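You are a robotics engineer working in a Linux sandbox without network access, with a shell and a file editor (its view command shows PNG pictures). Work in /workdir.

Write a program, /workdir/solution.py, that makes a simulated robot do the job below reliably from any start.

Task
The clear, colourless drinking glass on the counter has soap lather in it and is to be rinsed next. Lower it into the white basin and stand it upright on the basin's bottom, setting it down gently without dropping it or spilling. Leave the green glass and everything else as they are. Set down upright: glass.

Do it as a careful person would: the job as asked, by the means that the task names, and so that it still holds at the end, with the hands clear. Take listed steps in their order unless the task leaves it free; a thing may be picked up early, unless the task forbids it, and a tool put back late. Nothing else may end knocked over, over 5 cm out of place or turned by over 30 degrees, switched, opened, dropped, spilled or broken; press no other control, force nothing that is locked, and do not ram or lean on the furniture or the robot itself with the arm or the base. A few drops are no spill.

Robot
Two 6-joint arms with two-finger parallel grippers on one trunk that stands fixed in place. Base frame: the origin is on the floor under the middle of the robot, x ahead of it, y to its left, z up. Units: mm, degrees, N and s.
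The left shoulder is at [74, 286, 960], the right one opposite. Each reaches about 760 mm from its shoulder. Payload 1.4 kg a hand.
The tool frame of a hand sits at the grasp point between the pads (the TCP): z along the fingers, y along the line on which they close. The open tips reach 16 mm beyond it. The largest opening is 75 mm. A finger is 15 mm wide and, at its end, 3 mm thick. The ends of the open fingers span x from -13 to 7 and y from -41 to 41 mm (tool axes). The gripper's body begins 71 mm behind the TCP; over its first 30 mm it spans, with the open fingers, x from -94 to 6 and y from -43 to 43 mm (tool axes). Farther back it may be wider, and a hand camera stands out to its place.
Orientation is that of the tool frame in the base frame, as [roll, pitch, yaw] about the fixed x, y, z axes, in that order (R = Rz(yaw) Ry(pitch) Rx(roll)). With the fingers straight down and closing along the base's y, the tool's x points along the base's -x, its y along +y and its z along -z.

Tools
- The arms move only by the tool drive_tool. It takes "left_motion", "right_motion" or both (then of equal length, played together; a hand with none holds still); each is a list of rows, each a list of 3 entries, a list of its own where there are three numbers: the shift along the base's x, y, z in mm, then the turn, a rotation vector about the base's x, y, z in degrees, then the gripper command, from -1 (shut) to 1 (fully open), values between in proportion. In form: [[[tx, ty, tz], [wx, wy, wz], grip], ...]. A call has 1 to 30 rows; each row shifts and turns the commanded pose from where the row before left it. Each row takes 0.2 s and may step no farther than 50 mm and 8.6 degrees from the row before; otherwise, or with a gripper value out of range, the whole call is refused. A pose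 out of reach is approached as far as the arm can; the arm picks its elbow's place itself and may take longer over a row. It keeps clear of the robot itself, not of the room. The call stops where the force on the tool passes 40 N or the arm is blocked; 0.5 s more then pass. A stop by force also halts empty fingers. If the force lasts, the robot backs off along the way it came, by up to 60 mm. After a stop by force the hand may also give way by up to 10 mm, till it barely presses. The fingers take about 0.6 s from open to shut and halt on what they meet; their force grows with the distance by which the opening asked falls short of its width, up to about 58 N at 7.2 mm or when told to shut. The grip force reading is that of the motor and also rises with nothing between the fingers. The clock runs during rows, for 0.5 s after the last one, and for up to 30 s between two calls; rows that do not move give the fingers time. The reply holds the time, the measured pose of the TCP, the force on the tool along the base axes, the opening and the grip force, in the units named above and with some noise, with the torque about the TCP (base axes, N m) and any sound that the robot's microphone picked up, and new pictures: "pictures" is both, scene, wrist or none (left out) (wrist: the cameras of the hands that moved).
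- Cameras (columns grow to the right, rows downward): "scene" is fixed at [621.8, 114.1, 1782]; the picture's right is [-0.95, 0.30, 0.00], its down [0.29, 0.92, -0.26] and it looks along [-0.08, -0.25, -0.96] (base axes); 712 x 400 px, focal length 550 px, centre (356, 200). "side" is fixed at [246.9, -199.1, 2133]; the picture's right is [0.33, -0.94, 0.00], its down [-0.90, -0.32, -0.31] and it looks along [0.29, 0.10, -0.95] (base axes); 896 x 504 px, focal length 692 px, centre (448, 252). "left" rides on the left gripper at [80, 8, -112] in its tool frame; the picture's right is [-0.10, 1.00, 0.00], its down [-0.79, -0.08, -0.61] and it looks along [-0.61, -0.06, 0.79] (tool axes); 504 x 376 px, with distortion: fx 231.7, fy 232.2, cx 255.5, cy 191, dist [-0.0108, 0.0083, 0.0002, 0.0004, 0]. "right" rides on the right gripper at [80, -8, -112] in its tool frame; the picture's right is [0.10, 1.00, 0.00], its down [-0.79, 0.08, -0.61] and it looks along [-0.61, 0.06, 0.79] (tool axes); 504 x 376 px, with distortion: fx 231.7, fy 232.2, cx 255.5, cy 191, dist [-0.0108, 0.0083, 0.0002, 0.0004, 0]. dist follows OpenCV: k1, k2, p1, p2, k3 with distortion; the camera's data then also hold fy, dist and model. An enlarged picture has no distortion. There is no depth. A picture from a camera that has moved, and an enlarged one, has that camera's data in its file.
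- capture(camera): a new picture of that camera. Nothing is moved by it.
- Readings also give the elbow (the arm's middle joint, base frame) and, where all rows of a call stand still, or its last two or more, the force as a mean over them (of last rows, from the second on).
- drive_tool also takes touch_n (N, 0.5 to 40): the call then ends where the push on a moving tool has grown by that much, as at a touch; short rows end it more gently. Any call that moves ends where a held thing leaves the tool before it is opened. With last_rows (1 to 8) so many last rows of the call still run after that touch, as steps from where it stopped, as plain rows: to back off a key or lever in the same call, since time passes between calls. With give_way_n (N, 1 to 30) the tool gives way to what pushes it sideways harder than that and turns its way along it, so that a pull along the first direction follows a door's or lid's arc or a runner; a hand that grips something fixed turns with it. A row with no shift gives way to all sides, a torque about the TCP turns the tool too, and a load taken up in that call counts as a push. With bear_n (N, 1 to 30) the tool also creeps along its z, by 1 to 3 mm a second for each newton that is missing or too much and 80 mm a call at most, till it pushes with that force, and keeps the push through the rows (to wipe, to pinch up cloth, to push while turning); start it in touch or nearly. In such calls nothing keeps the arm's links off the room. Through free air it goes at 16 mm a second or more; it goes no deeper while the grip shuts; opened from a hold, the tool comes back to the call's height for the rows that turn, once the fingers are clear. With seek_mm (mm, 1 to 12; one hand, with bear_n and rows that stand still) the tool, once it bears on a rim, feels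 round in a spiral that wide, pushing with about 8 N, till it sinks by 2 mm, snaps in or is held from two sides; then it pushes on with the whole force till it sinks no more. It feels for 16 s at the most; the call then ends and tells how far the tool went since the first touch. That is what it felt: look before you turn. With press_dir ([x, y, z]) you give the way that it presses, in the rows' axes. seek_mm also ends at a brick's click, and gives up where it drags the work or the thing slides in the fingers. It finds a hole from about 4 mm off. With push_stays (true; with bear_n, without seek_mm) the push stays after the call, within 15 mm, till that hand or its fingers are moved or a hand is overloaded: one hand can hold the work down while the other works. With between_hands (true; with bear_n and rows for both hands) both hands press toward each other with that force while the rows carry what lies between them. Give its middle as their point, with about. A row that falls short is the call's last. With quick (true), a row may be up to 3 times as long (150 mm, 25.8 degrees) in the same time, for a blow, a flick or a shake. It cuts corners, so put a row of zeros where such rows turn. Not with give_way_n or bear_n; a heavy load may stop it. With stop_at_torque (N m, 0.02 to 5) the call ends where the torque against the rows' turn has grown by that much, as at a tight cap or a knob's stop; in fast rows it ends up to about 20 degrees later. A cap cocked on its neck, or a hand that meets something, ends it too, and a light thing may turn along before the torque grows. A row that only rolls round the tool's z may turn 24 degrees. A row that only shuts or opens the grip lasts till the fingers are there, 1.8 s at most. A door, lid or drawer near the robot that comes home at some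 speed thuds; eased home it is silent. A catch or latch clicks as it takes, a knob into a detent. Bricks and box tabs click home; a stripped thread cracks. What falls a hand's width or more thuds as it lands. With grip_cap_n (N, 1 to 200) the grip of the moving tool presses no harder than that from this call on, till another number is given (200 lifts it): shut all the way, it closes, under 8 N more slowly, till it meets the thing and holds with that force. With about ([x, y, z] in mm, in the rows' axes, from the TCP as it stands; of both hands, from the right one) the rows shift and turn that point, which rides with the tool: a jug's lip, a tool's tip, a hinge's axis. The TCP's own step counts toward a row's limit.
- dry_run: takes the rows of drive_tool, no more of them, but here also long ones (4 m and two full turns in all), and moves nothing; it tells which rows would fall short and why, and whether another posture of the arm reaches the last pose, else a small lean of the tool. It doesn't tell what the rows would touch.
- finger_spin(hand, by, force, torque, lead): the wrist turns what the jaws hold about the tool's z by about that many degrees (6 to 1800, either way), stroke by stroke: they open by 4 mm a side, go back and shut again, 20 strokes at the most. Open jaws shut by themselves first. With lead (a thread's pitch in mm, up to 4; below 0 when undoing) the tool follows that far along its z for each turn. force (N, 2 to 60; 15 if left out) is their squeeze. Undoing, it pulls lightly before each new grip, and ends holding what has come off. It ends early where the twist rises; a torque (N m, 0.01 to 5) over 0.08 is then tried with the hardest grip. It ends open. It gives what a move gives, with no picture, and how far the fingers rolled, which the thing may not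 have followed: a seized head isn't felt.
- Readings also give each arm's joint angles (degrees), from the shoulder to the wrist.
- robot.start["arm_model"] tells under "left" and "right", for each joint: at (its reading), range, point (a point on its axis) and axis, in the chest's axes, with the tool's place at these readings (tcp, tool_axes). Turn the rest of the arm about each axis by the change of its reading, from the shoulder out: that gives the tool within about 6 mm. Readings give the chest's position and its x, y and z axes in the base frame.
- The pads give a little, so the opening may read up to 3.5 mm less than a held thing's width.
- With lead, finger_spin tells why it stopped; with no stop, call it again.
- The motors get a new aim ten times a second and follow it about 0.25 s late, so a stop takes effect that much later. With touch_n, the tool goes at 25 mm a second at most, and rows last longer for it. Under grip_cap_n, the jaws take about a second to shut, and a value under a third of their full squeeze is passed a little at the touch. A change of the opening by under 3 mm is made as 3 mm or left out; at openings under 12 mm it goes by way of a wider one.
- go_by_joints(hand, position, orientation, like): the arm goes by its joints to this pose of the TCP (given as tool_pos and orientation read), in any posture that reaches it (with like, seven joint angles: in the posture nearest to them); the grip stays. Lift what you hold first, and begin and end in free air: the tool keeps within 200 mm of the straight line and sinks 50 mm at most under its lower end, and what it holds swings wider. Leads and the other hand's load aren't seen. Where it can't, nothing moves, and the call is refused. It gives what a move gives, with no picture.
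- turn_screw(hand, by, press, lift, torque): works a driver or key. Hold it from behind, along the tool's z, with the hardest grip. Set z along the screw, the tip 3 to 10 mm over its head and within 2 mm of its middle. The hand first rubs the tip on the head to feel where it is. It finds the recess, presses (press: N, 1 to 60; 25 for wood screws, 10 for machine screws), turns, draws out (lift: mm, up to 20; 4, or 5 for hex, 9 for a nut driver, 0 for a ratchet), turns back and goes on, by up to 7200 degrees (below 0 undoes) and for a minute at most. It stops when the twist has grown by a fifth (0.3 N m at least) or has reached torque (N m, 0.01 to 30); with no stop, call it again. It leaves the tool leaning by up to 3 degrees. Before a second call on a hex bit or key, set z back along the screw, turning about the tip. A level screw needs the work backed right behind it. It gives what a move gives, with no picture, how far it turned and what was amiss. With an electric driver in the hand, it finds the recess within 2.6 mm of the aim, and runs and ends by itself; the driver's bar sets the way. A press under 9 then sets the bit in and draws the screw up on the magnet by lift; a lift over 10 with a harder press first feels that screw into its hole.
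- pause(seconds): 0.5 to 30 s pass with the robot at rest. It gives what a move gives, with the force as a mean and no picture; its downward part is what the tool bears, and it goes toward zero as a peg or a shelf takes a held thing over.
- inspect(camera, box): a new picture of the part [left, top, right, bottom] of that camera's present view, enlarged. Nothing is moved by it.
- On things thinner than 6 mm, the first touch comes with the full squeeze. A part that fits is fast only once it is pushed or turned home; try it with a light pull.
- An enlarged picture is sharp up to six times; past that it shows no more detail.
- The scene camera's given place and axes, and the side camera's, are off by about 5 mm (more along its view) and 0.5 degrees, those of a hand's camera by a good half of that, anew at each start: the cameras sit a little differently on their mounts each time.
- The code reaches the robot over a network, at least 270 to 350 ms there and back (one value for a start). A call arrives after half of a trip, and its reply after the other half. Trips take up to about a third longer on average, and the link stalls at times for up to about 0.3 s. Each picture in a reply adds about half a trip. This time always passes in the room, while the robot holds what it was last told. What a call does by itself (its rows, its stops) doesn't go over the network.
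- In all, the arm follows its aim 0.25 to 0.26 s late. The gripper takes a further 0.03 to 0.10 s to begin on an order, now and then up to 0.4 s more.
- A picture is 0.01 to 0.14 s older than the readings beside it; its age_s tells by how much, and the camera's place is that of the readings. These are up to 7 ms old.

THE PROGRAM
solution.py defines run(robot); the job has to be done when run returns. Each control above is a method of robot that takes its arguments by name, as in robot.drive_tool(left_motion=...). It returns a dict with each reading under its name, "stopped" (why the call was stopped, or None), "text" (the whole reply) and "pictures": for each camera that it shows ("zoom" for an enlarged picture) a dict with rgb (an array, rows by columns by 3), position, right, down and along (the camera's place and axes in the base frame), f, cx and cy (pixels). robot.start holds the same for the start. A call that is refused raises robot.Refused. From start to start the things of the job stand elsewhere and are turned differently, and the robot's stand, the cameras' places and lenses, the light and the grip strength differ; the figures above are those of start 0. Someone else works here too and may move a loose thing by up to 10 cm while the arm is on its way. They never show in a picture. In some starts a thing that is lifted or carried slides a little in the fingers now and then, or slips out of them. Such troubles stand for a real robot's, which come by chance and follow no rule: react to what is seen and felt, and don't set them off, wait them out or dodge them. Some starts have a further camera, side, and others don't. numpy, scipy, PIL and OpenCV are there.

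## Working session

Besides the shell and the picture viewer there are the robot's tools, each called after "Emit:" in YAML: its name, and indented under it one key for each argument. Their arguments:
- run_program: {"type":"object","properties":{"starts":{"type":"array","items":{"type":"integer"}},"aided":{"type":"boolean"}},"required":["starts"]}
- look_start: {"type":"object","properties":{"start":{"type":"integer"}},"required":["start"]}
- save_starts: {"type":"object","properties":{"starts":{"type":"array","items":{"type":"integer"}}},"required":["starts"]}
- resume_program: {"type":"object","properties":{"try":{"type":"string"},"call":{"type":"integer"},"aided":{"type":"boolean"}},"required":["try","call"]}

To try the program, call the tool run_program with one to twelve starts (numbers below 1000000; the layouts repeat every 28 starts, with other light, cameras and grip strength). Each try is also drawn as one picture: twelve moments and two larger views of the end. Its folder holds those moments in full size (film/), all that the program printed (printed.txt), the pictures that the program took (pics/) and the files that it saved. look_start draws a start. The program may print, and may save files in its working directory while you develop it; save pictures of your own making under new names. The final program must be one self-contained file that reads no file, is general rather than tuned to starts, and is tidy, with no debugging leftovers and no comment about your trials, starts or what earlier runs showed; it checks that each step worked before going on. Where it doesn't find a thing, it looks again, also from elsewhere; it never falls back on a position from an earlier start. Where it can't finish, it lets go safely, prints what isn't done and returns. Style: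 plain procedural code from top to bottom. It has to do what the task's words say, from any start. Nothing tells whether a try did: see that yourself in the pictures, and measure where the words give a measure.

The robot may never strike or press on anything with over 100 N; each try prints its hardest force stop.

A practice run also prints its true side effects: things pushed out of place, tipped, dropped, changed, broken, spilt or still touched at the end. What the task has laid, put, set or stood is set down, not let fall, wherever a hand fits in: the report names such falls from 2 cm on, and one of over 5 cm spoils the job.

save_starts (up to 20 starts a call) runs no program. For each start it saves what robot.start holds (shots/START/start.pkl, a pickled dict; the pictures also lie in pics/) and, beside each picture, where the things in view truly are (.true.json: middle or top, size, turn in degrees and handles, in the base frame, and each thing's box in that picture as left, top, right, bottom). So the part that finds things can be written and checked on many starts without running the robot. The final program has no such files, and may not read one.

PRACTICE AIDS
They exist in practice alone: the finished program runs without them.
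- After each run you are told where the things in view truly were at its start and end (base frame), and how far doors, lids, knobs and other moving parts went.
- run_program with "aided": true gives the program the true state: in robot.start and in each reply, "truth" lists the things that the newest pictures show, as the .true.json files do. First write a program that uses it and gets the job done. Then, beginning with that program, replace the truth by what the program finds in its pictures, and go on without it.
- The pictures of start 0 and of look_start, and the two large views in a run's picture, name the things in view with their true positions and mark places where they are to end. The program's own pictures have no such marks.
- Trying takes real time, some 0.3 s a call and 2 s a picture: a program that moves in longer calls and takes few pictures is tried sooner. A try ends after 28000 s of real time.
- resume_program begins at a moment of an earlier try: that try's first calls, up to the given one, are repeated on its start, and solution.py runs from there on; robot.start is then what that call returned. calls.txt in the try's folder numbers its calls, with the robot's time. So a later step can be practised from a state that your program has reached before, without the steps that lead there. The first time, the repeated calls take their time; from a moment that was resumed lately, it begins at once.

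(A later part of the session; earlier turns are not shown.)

```bash
cd /workdir; cat > dev/mont.py <<'E'
import cv2,numpy as np,sys
def mont(files,cols,w,out,labels=None):
    ims=[]
    for k,f in enumerate(files):
        im=cv2.imread(f) if isinstance(f,str) else f
        im=cv2.resize(im,(w,int(im.shape[0]*w/im.shape[1])),interpolation=cv2.INTER_AREA if im.shape[1]>w else cv2.INTER_CUBIC)
        if labels: cv2.putText(im,str(labels[k]),(4,16),0,0.55,(0,255,255),1)
        ims.append(im)
    h=max(i.shape[0] for i in ims)
    ims=[cv2.copyMakeBorder(i,0,h-i.shape[0],0,0,0) for i in ims]
    while len(ims)%cols: ims.append(ims[0]*0)
    cv2.imwrite(out,np.vstack([np.hstack(ims[i:i+cols]) for i in range(0,len(ims),cols)]))
if __name__=='__main__':
    for k in range(3):
        r=list(range(k*12,k*12+12))
        mont([f'shots/{i}/pics/000_scene.png' for i in r],3,620,f'dev/m{k}.png',r)
E
python3 dev/mont.py
```

```text
(no output)
```

View /workdir/dev/m0.png

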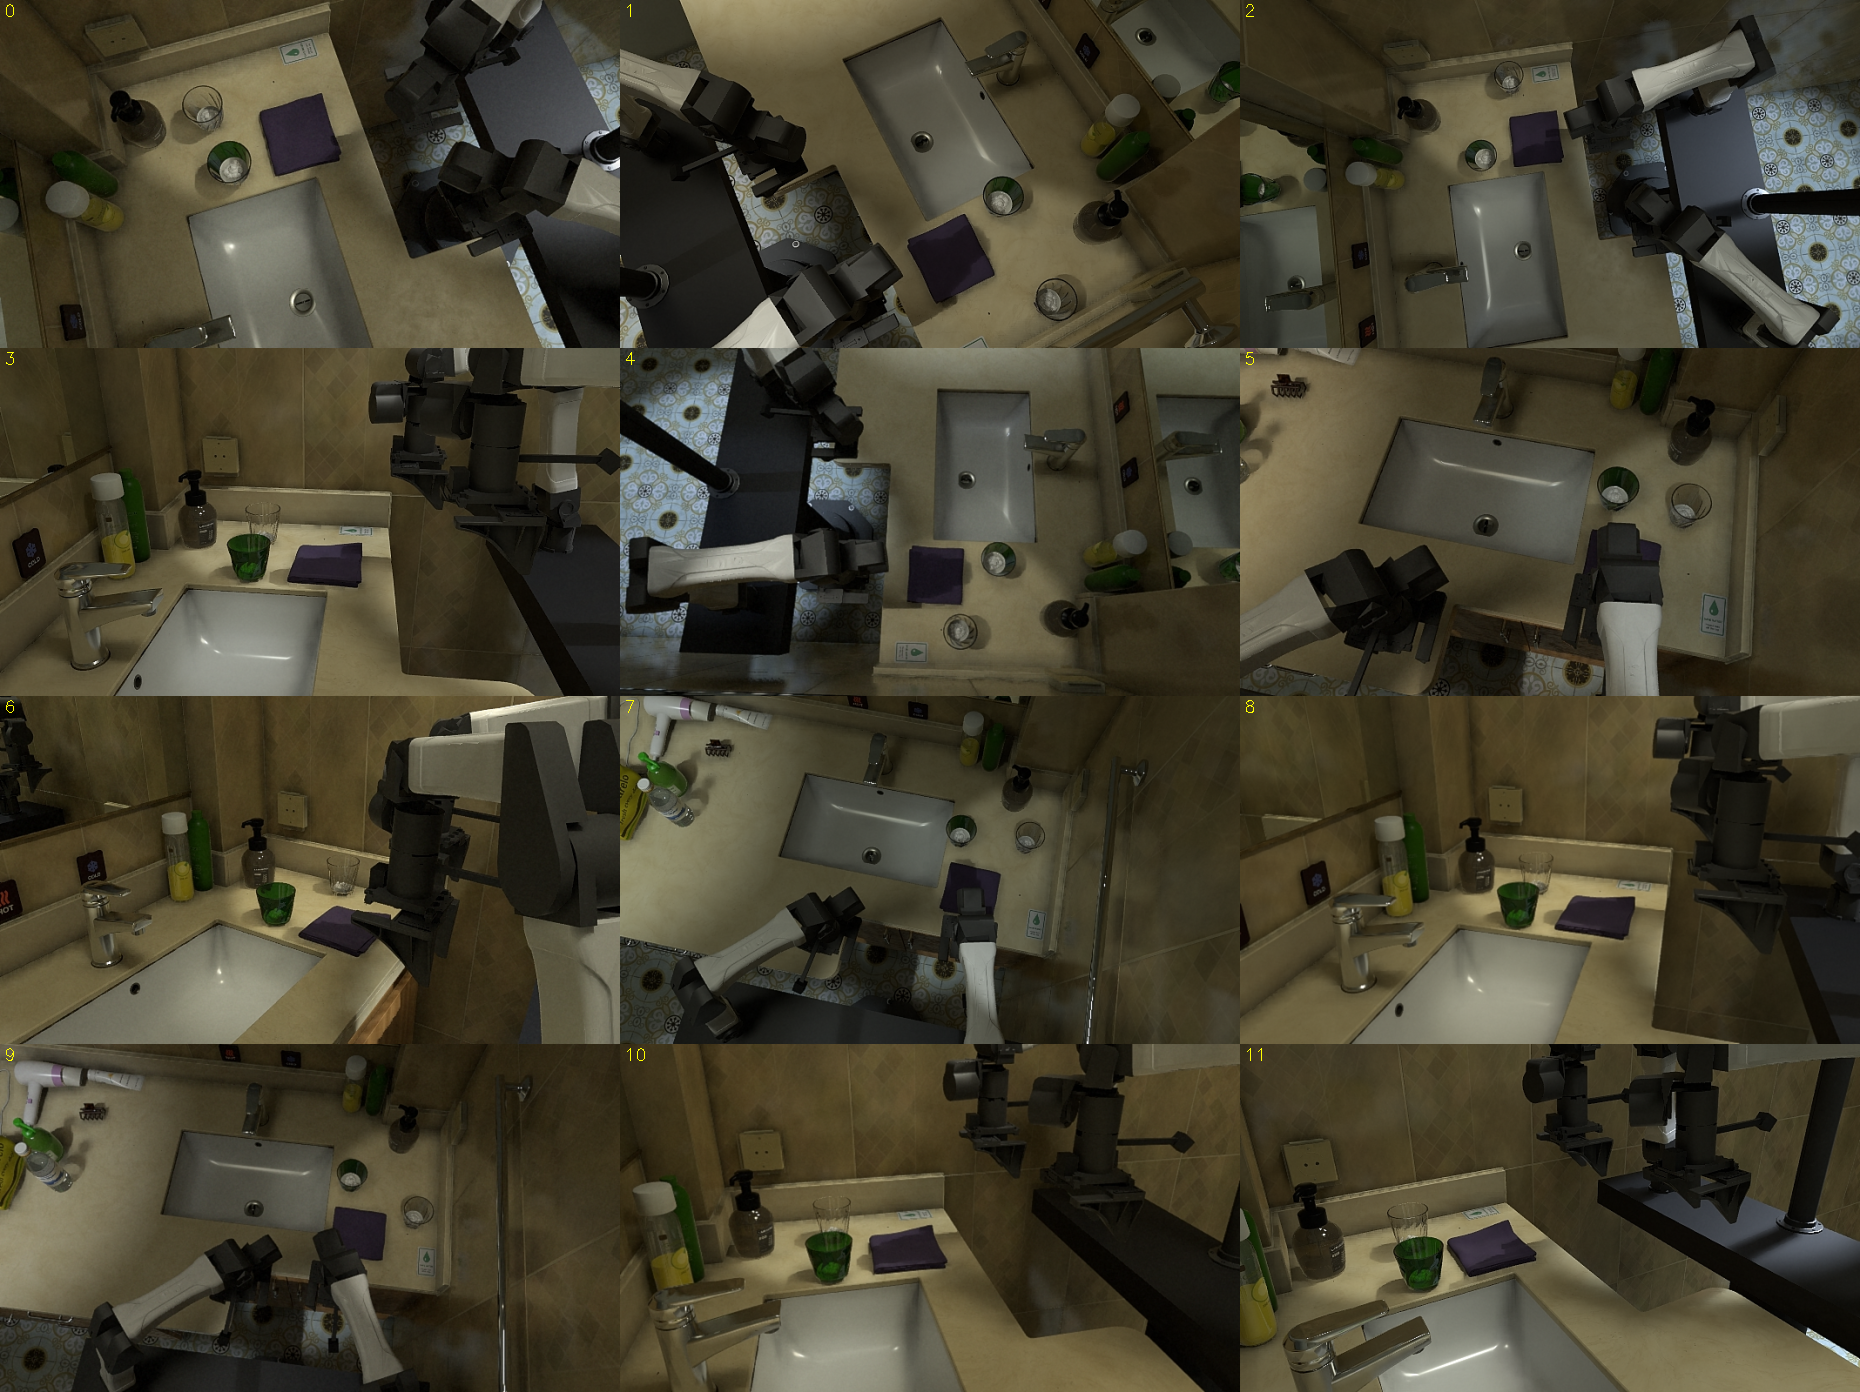

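View /workdir/dev/m1.png

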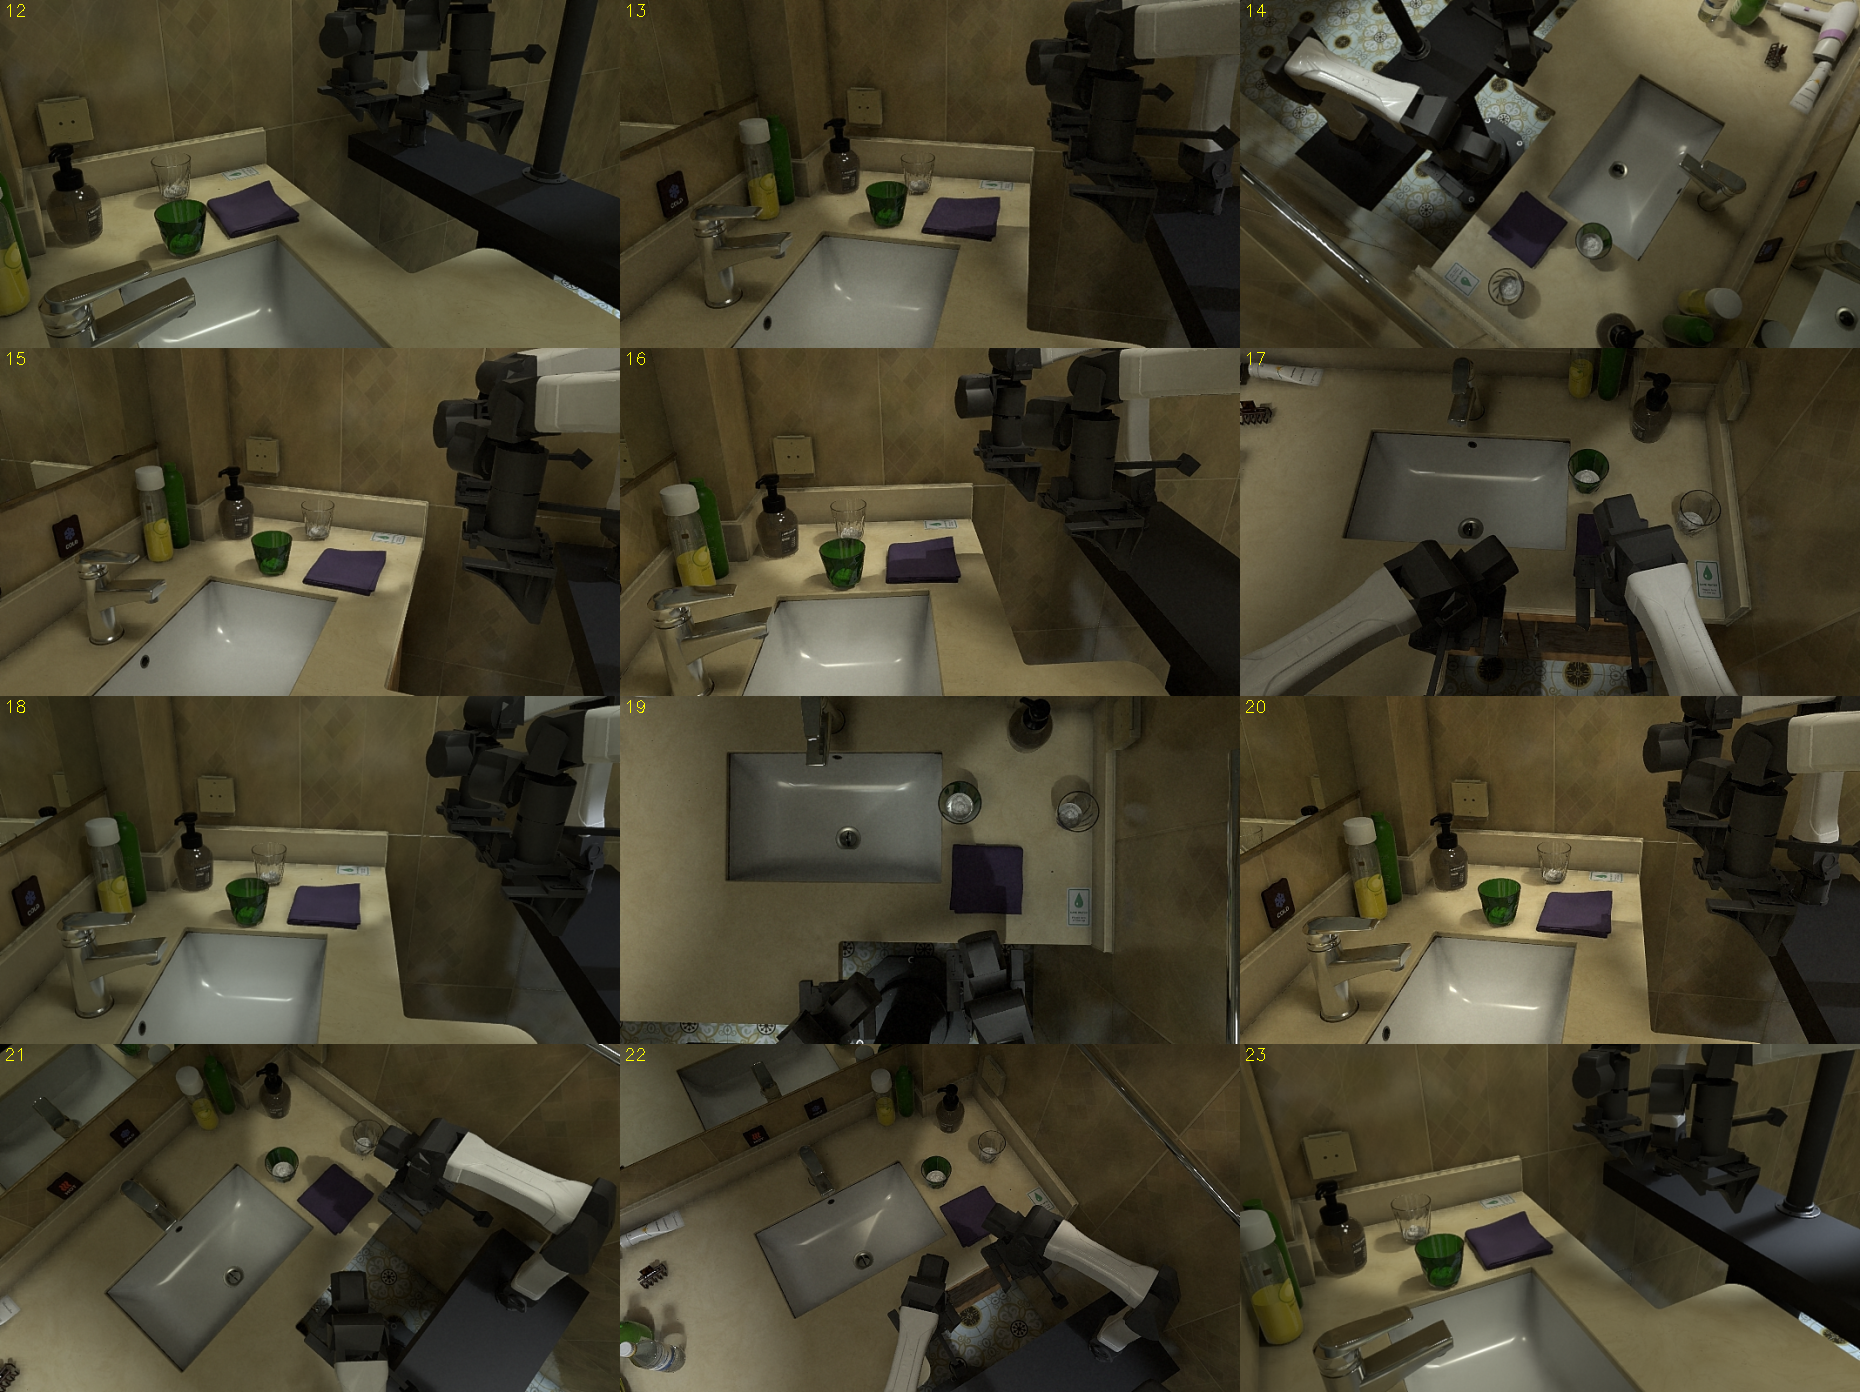

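```bash
cd /workdir; cat > solution.py <<'E'
import numpy as np, cv2, pickle
def proj(p,P):
    d=np.asarray(P,float)-p['position']
    z=d@p['along']
    return np.array([p['cx']+p['f']*(d@p['right'])/z,p['cy']+p['f']*(d@p['down'])/z]),z
def zoom(robot,cam,P,half):
    p=robot.start['pictures'][cam]
    uv,z=proj(p,P); h=half*p['f']/z
    H,W=p['rgb'].shape[:2]
    box=[int(max(0,uv[0]-h)),int(max(0,uv[1]-h)),int(min(W,uv[0]+h)),int(min(H,uv[1]+h))]
    r=robot.inspect(camera=cam,box=box)
    z=r['pictures']['zoom']
    print(cam,box,{k:(v if k!='rgb' else v.shape) for k,v in z.items()})
    return r
def run(robot):
    print(robot.start.get('truth'))
    g=[t for t in robot.start['truth'] if t['name']=='glass'][0]['centre']
    for cam in('scene','side'):
        zoom(robot,cam,g,70)
        zoom(robot,cam,[667,103,720],280)
        zoom(robot,cam,np.array(robot.start['right_tool_pos'])+[0,0,90],190)
    r=robot.dry_run(right_motion=[[[300,0,0],[0,-40,0],1],[[100,200,-250],[0,0,30],1]])
    print(r)
E
```

```text
(no output)
```

Emit:
run_program:
  starts: [3]
  aided: true

```text
start 3: the program ran to its end; ended at 4 s after 7 calls; force stops 0; side effects: none; picture: runs/003_start3/film.png
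truly, at the start (base frame, mm): glass middle [690.0, -335.0, 862.0], turned 129.0 degrees; basin middle [667.0, 103.0, 719.0], turned -90.0 degrees; microfibre cloth middle [534.0, -227.0, 827.0], its own corners [[467.0, -148.0, 821.0], [465.0, -161.0, 823.0], [461.0, -159.0, 827.0], [472.0, -151.0, 831.0]], 27% lying open; notice card middle [477.0, -420.0, 820.0], turned -90.0 degrees; glass middle [686.0, -175.0, 857.0], turned -80.0 degrees
truly, at the end (base frame, mm): glass middle [690.0, -335.0, 862.0], turned 129.0 degrees; basin middle [667.0, 103.0, 719.0], turned -90.0 degrees; microfibre cloth middle [534.0, -227.0, 827.0], its own corners [[467.0, -148.0, 821.0], [465.0, -161.0, 823.0], [461.0, -159.0, 827.0], [472.0, -151.0, 831.0]], 27% lying open; notice card middle [477.0, -420.0, 820.0], turned -90.0 degrees; glass middle [686.0, -175.0, 857.0], turned -80.0 degrees
-0.0452,  0.3842, -0.9222]), 'along': array([ 0.1078, -0.9158, -0.3868]), 'f': 958.9, 'cx': 513.1, 'cy': 51.0, 'age_s': 0.116, 'rgb': (400, 712, 3)}
scene [397, 0, 635, 234] {'position': array([ 477.5,  659.9, 1296.5]), 'right': array([-0.9931, -0.1169,  0.    ]), 'down': array([-0.0452,  0.3842, -0.9222]), 'along': array([ 0.1078, -0.9158, -0.3868]), 'f': 939.3, 'cx': 103.5, 'cy': 341.9, 'age_s': 0.112, 'rgb': (400, 712, 3)}
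side [373, 363, 451, 441] {'position': array([ 637.4, -167.4, 1811. ]), 'right': array([0.7796, 0.6263, 0.    ]), 'down': array([ 0.6222, -0.7745, -0.1138]), 'along': array([-0.0713,  0.0887, -0.9935]), 'f': 3320.9, 'cx': 680.6, 'cy': -717.2, 'age_s': 0.122, 'rgb': (504, 896, 3)}
side [407, 90, 667, 351] {'position': array([ 637.4, -167.4, 1811. ]), 'right': array([0.7796, 0.6263, 0.    ]), 'down': array([ 0.6222, -0.7745, -0.1138]), 'along': array([-0.0713,  0.0887, -0.9935]), 'f': 992.5, 'cx': 276.1, 'cy': 312.8, 'age_s': 0.118, 'rgb': (504, 896, 3)}
side [121, 73, 384, 336] {'position': array([ 637.4, -167.4, 1811. ]), 'right': array([0.7796, 0.6263, 0.    ]), 'down': array([ 0.6222, -0.7745, -0.1138]), 'along': array([-0.0713,  0.0887, -0.9935]), 'f': 984.9, 'cx': 822.6, 'cy': 343.0, 'age_s': 0.1, 'rgb': (504, 896, 3)}
{'stopped': None, 'text': 'right hand would fall short: row 2 (row 2: the arm is stretched; short by 143.0 mm and 13.0 degrees; no clear posture reaches the last pose from here)', 'right hand would fall short': 'row 2 (row 2: the arm is stretched; short by 143.0 mm and 13.0 degrees; no clear posture reaches the last pose from here)', 'truth': [{'name': 'glass', 'centre': [690.0, -335.0, 862.0], 'size': [80.0, 78.0, 84.0], 'yaw': 129.0, 'tilt': 0, 'foot_top_z': [820.0, 904.0]}, {'name': 'basin', 'centre': [667.0, 103.0, 719.0], 'size': [493.0, 305.0, 174.0], 'yaw': -90.0, 'tilt': 0, 'foot_top_z': [632.0, 806.0]}, {'name': 'microfibre cloth', 'centre': [534.0, -227.0, 827.0], 'corners': [[606.0, -155.0, 823.0], [467.0, -148.0, 821.0], [463.0, -297.0, 838.0], [599.0, -301.0, 821.0]], 'top_z': 847.0, 'own_corners': [[467.0, -148.0, 821.0], [465.0, -161.0, 823.0], [461.0, -159.0, 827.0], [472.0, -151.0, 831.0]], 'lies_open': 0.27}, {'name': 'notice card', 'centre':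 [477.0, -420.0, 820.0], 'size': [50.0, 82.0, 1.0], 'yaw': -90.0, 'tilt': 0, 'foot_top_z': [820.0, 821.0]}, {'name': 'glass', 'centre': [686.0, -175.0, 857.0], 'size': [86.0, 84.0, 75.0], 'yaw': -80.0, 'tilt': 0, 'foot_top_z': [820.0, 895.0]}], 'pictures': {}}
```

```bash
cd /workdir; ls runs/003_start3 runs/003_start3/*; cat runs/003_start3/calls.txt; python3 -c "
import sys,glob; sys.path.insert(0,'dev')
from mont import mont
mont(sorted(glob.glob('runs/003_start3/pics/*zoom*.png')),2,896,'dev/m.png')"
```

```text
runs/003_start3/calls.txt
runs/003_start3/film.png
runs/003_start3/printed.txt
runs/003_start3/solution.py

runs/003_start3:
calls.txt
film
film.png
pics
printed.txt
solution.py

runs/003_start3/film:
00_0s.png
01_0s.png
02_0s.png
03_0s.png
04_0s.png
05_0s.png
06_4s.png
07_4s.png
08_4s.png
09_4s.png
10_4s.png
11_4s.png

runs/003_start3/pics:
000_left.json
000_left.png
000_right.json
000_right.png
000_scene.json
000_scene.png
000_side.json
000_side.png
001_zoom.json
001_zoom.png
002_zoom.json
002_zoom.png
003_zoom.json
003_zoom.png
004_zoom.json
004_zoom.png
005_zoom.json
005_zoom.png
006_zoom.json
006_zoom.png
1 0.3 s inspect
2 0.8 s inspect
3 1.3 s inspect
4 1.8 s inspect
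5 2.4 s inspect
6 2.9 s inspect
7 3.5 s dry_run
```

View /workdir/dev/m.png

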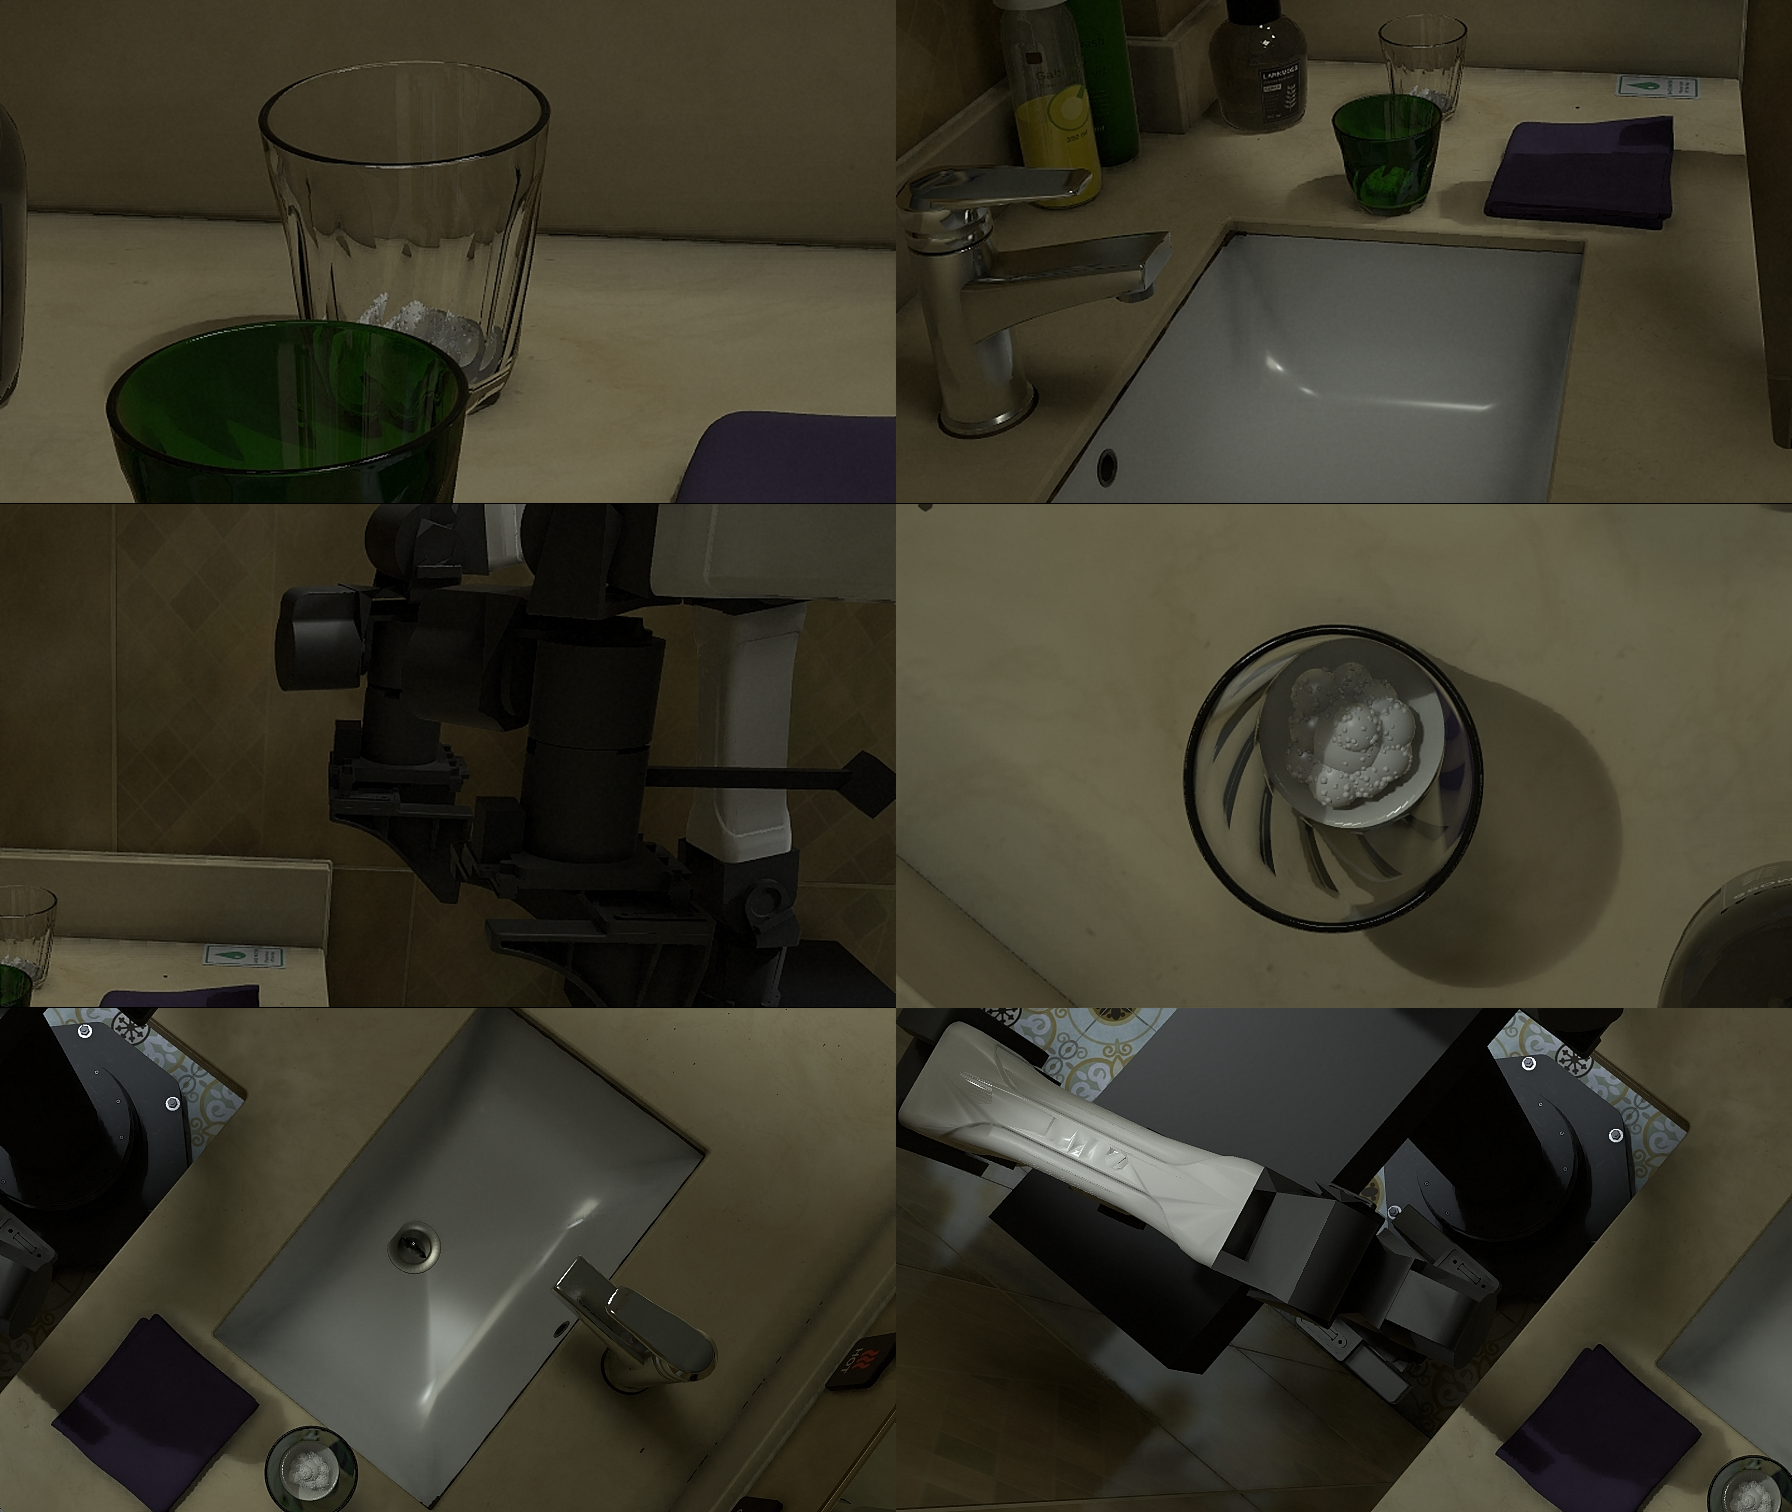

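```bash
cd /workdir; cat > dev/geo.py <<'E'
import pickle,json,numpy as np,cv2
from scipy.spatial.transform import Rotation as Rot
def load(i): return pickle.load(open(f'shots/{i}/start.pkl','rb'))
def truth(i):
    return json.load(open(f'shots/{i}/pics/000_side.true.json'))['things']
def loadpic(path):
    p=json.load(open(path.replace('.png','.json')))
    p={k:(np.array(v) if isinstance(v,list) else v) for k,v in p.items()}
    p['rgb']=cv2.imread(path)[:,:,::-1].copy()
    return p
def proj(p,P):
    d=np.asarray(P,float)-p['position']
    z=d@p['along']; x=d@p['right']/z; y=d@p['down']/z
    if 'dist' in p:
        k1,k2,p1,p2,k3=p['dist']; r2=x*x+y*y; k=1+k1*r2+k2*r2*r2+k3*r2**3
        x,y=x*k+2*p1*x*y+p2*(r2+2*x*x),y*k+p1*(r2+2*y*y)+2*p2*x*y
    return np.stack([p['cx']+p['f']*x,p['cy']+p.get('fy',p['f'])*y],-1)
def rect(p,z,x0,x1,y0,y1,s=1.0):
    xs=np.arange(x1,x0,-s); ys=np.arange(y1,y0,-s)
    X,Y=np.meshgrid(xs,ys,indexing='ij')
    uv=proj(p,np.stack([X,Y,X*0+z],-1)).astype(np.float32)
    return cv2.remap(p['rgb'],uv[...,0],uv[...,1],cv2.INTER_CUBIC)
def ray(p,u,v):
    d=p['along']+p['right']*(u-p['cx'])/p['f']+p['down']*(v-p['cy'])/p.get('fy',p['f'])
    return d/np.linalg.norm(d)
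E
cat > dev/t.py <<'E'
import sys; sys.path.insert(0,'dev')
from geo import *
ims=[]
for i,c in [(12,'side'),(6,'side')]:
    s=load(i); im=rect(s['pictures'][c],820,380,1020,-560,440,0.7)[:,:,::-1].copy()
    im=np.clip(im*1.5,0,255).astype(np.uint8)
    for x in range(400,1020,100):
        r=int((1020-x)/0.7); cv2.line(im,(0,r),(im.shape[1],r),(0,160,160),1); cv2.putText(im,str(x),(0,r-2),0,.5,(0,255,255))
    for y in range(-500,440,100):
        r=int((440-y)/0.7); cv2.line(im,(r,0),(r,im.shape[0]),(0,160,160),1); cv2.putText(im,str(y),(r+2,12),0,.5,(0,255,255))
    ims.append(im)
cv2.imwrite('dev/m.png',np.vstack(ims))
E
python3 dev/t.py
```

```text
(no output)
```

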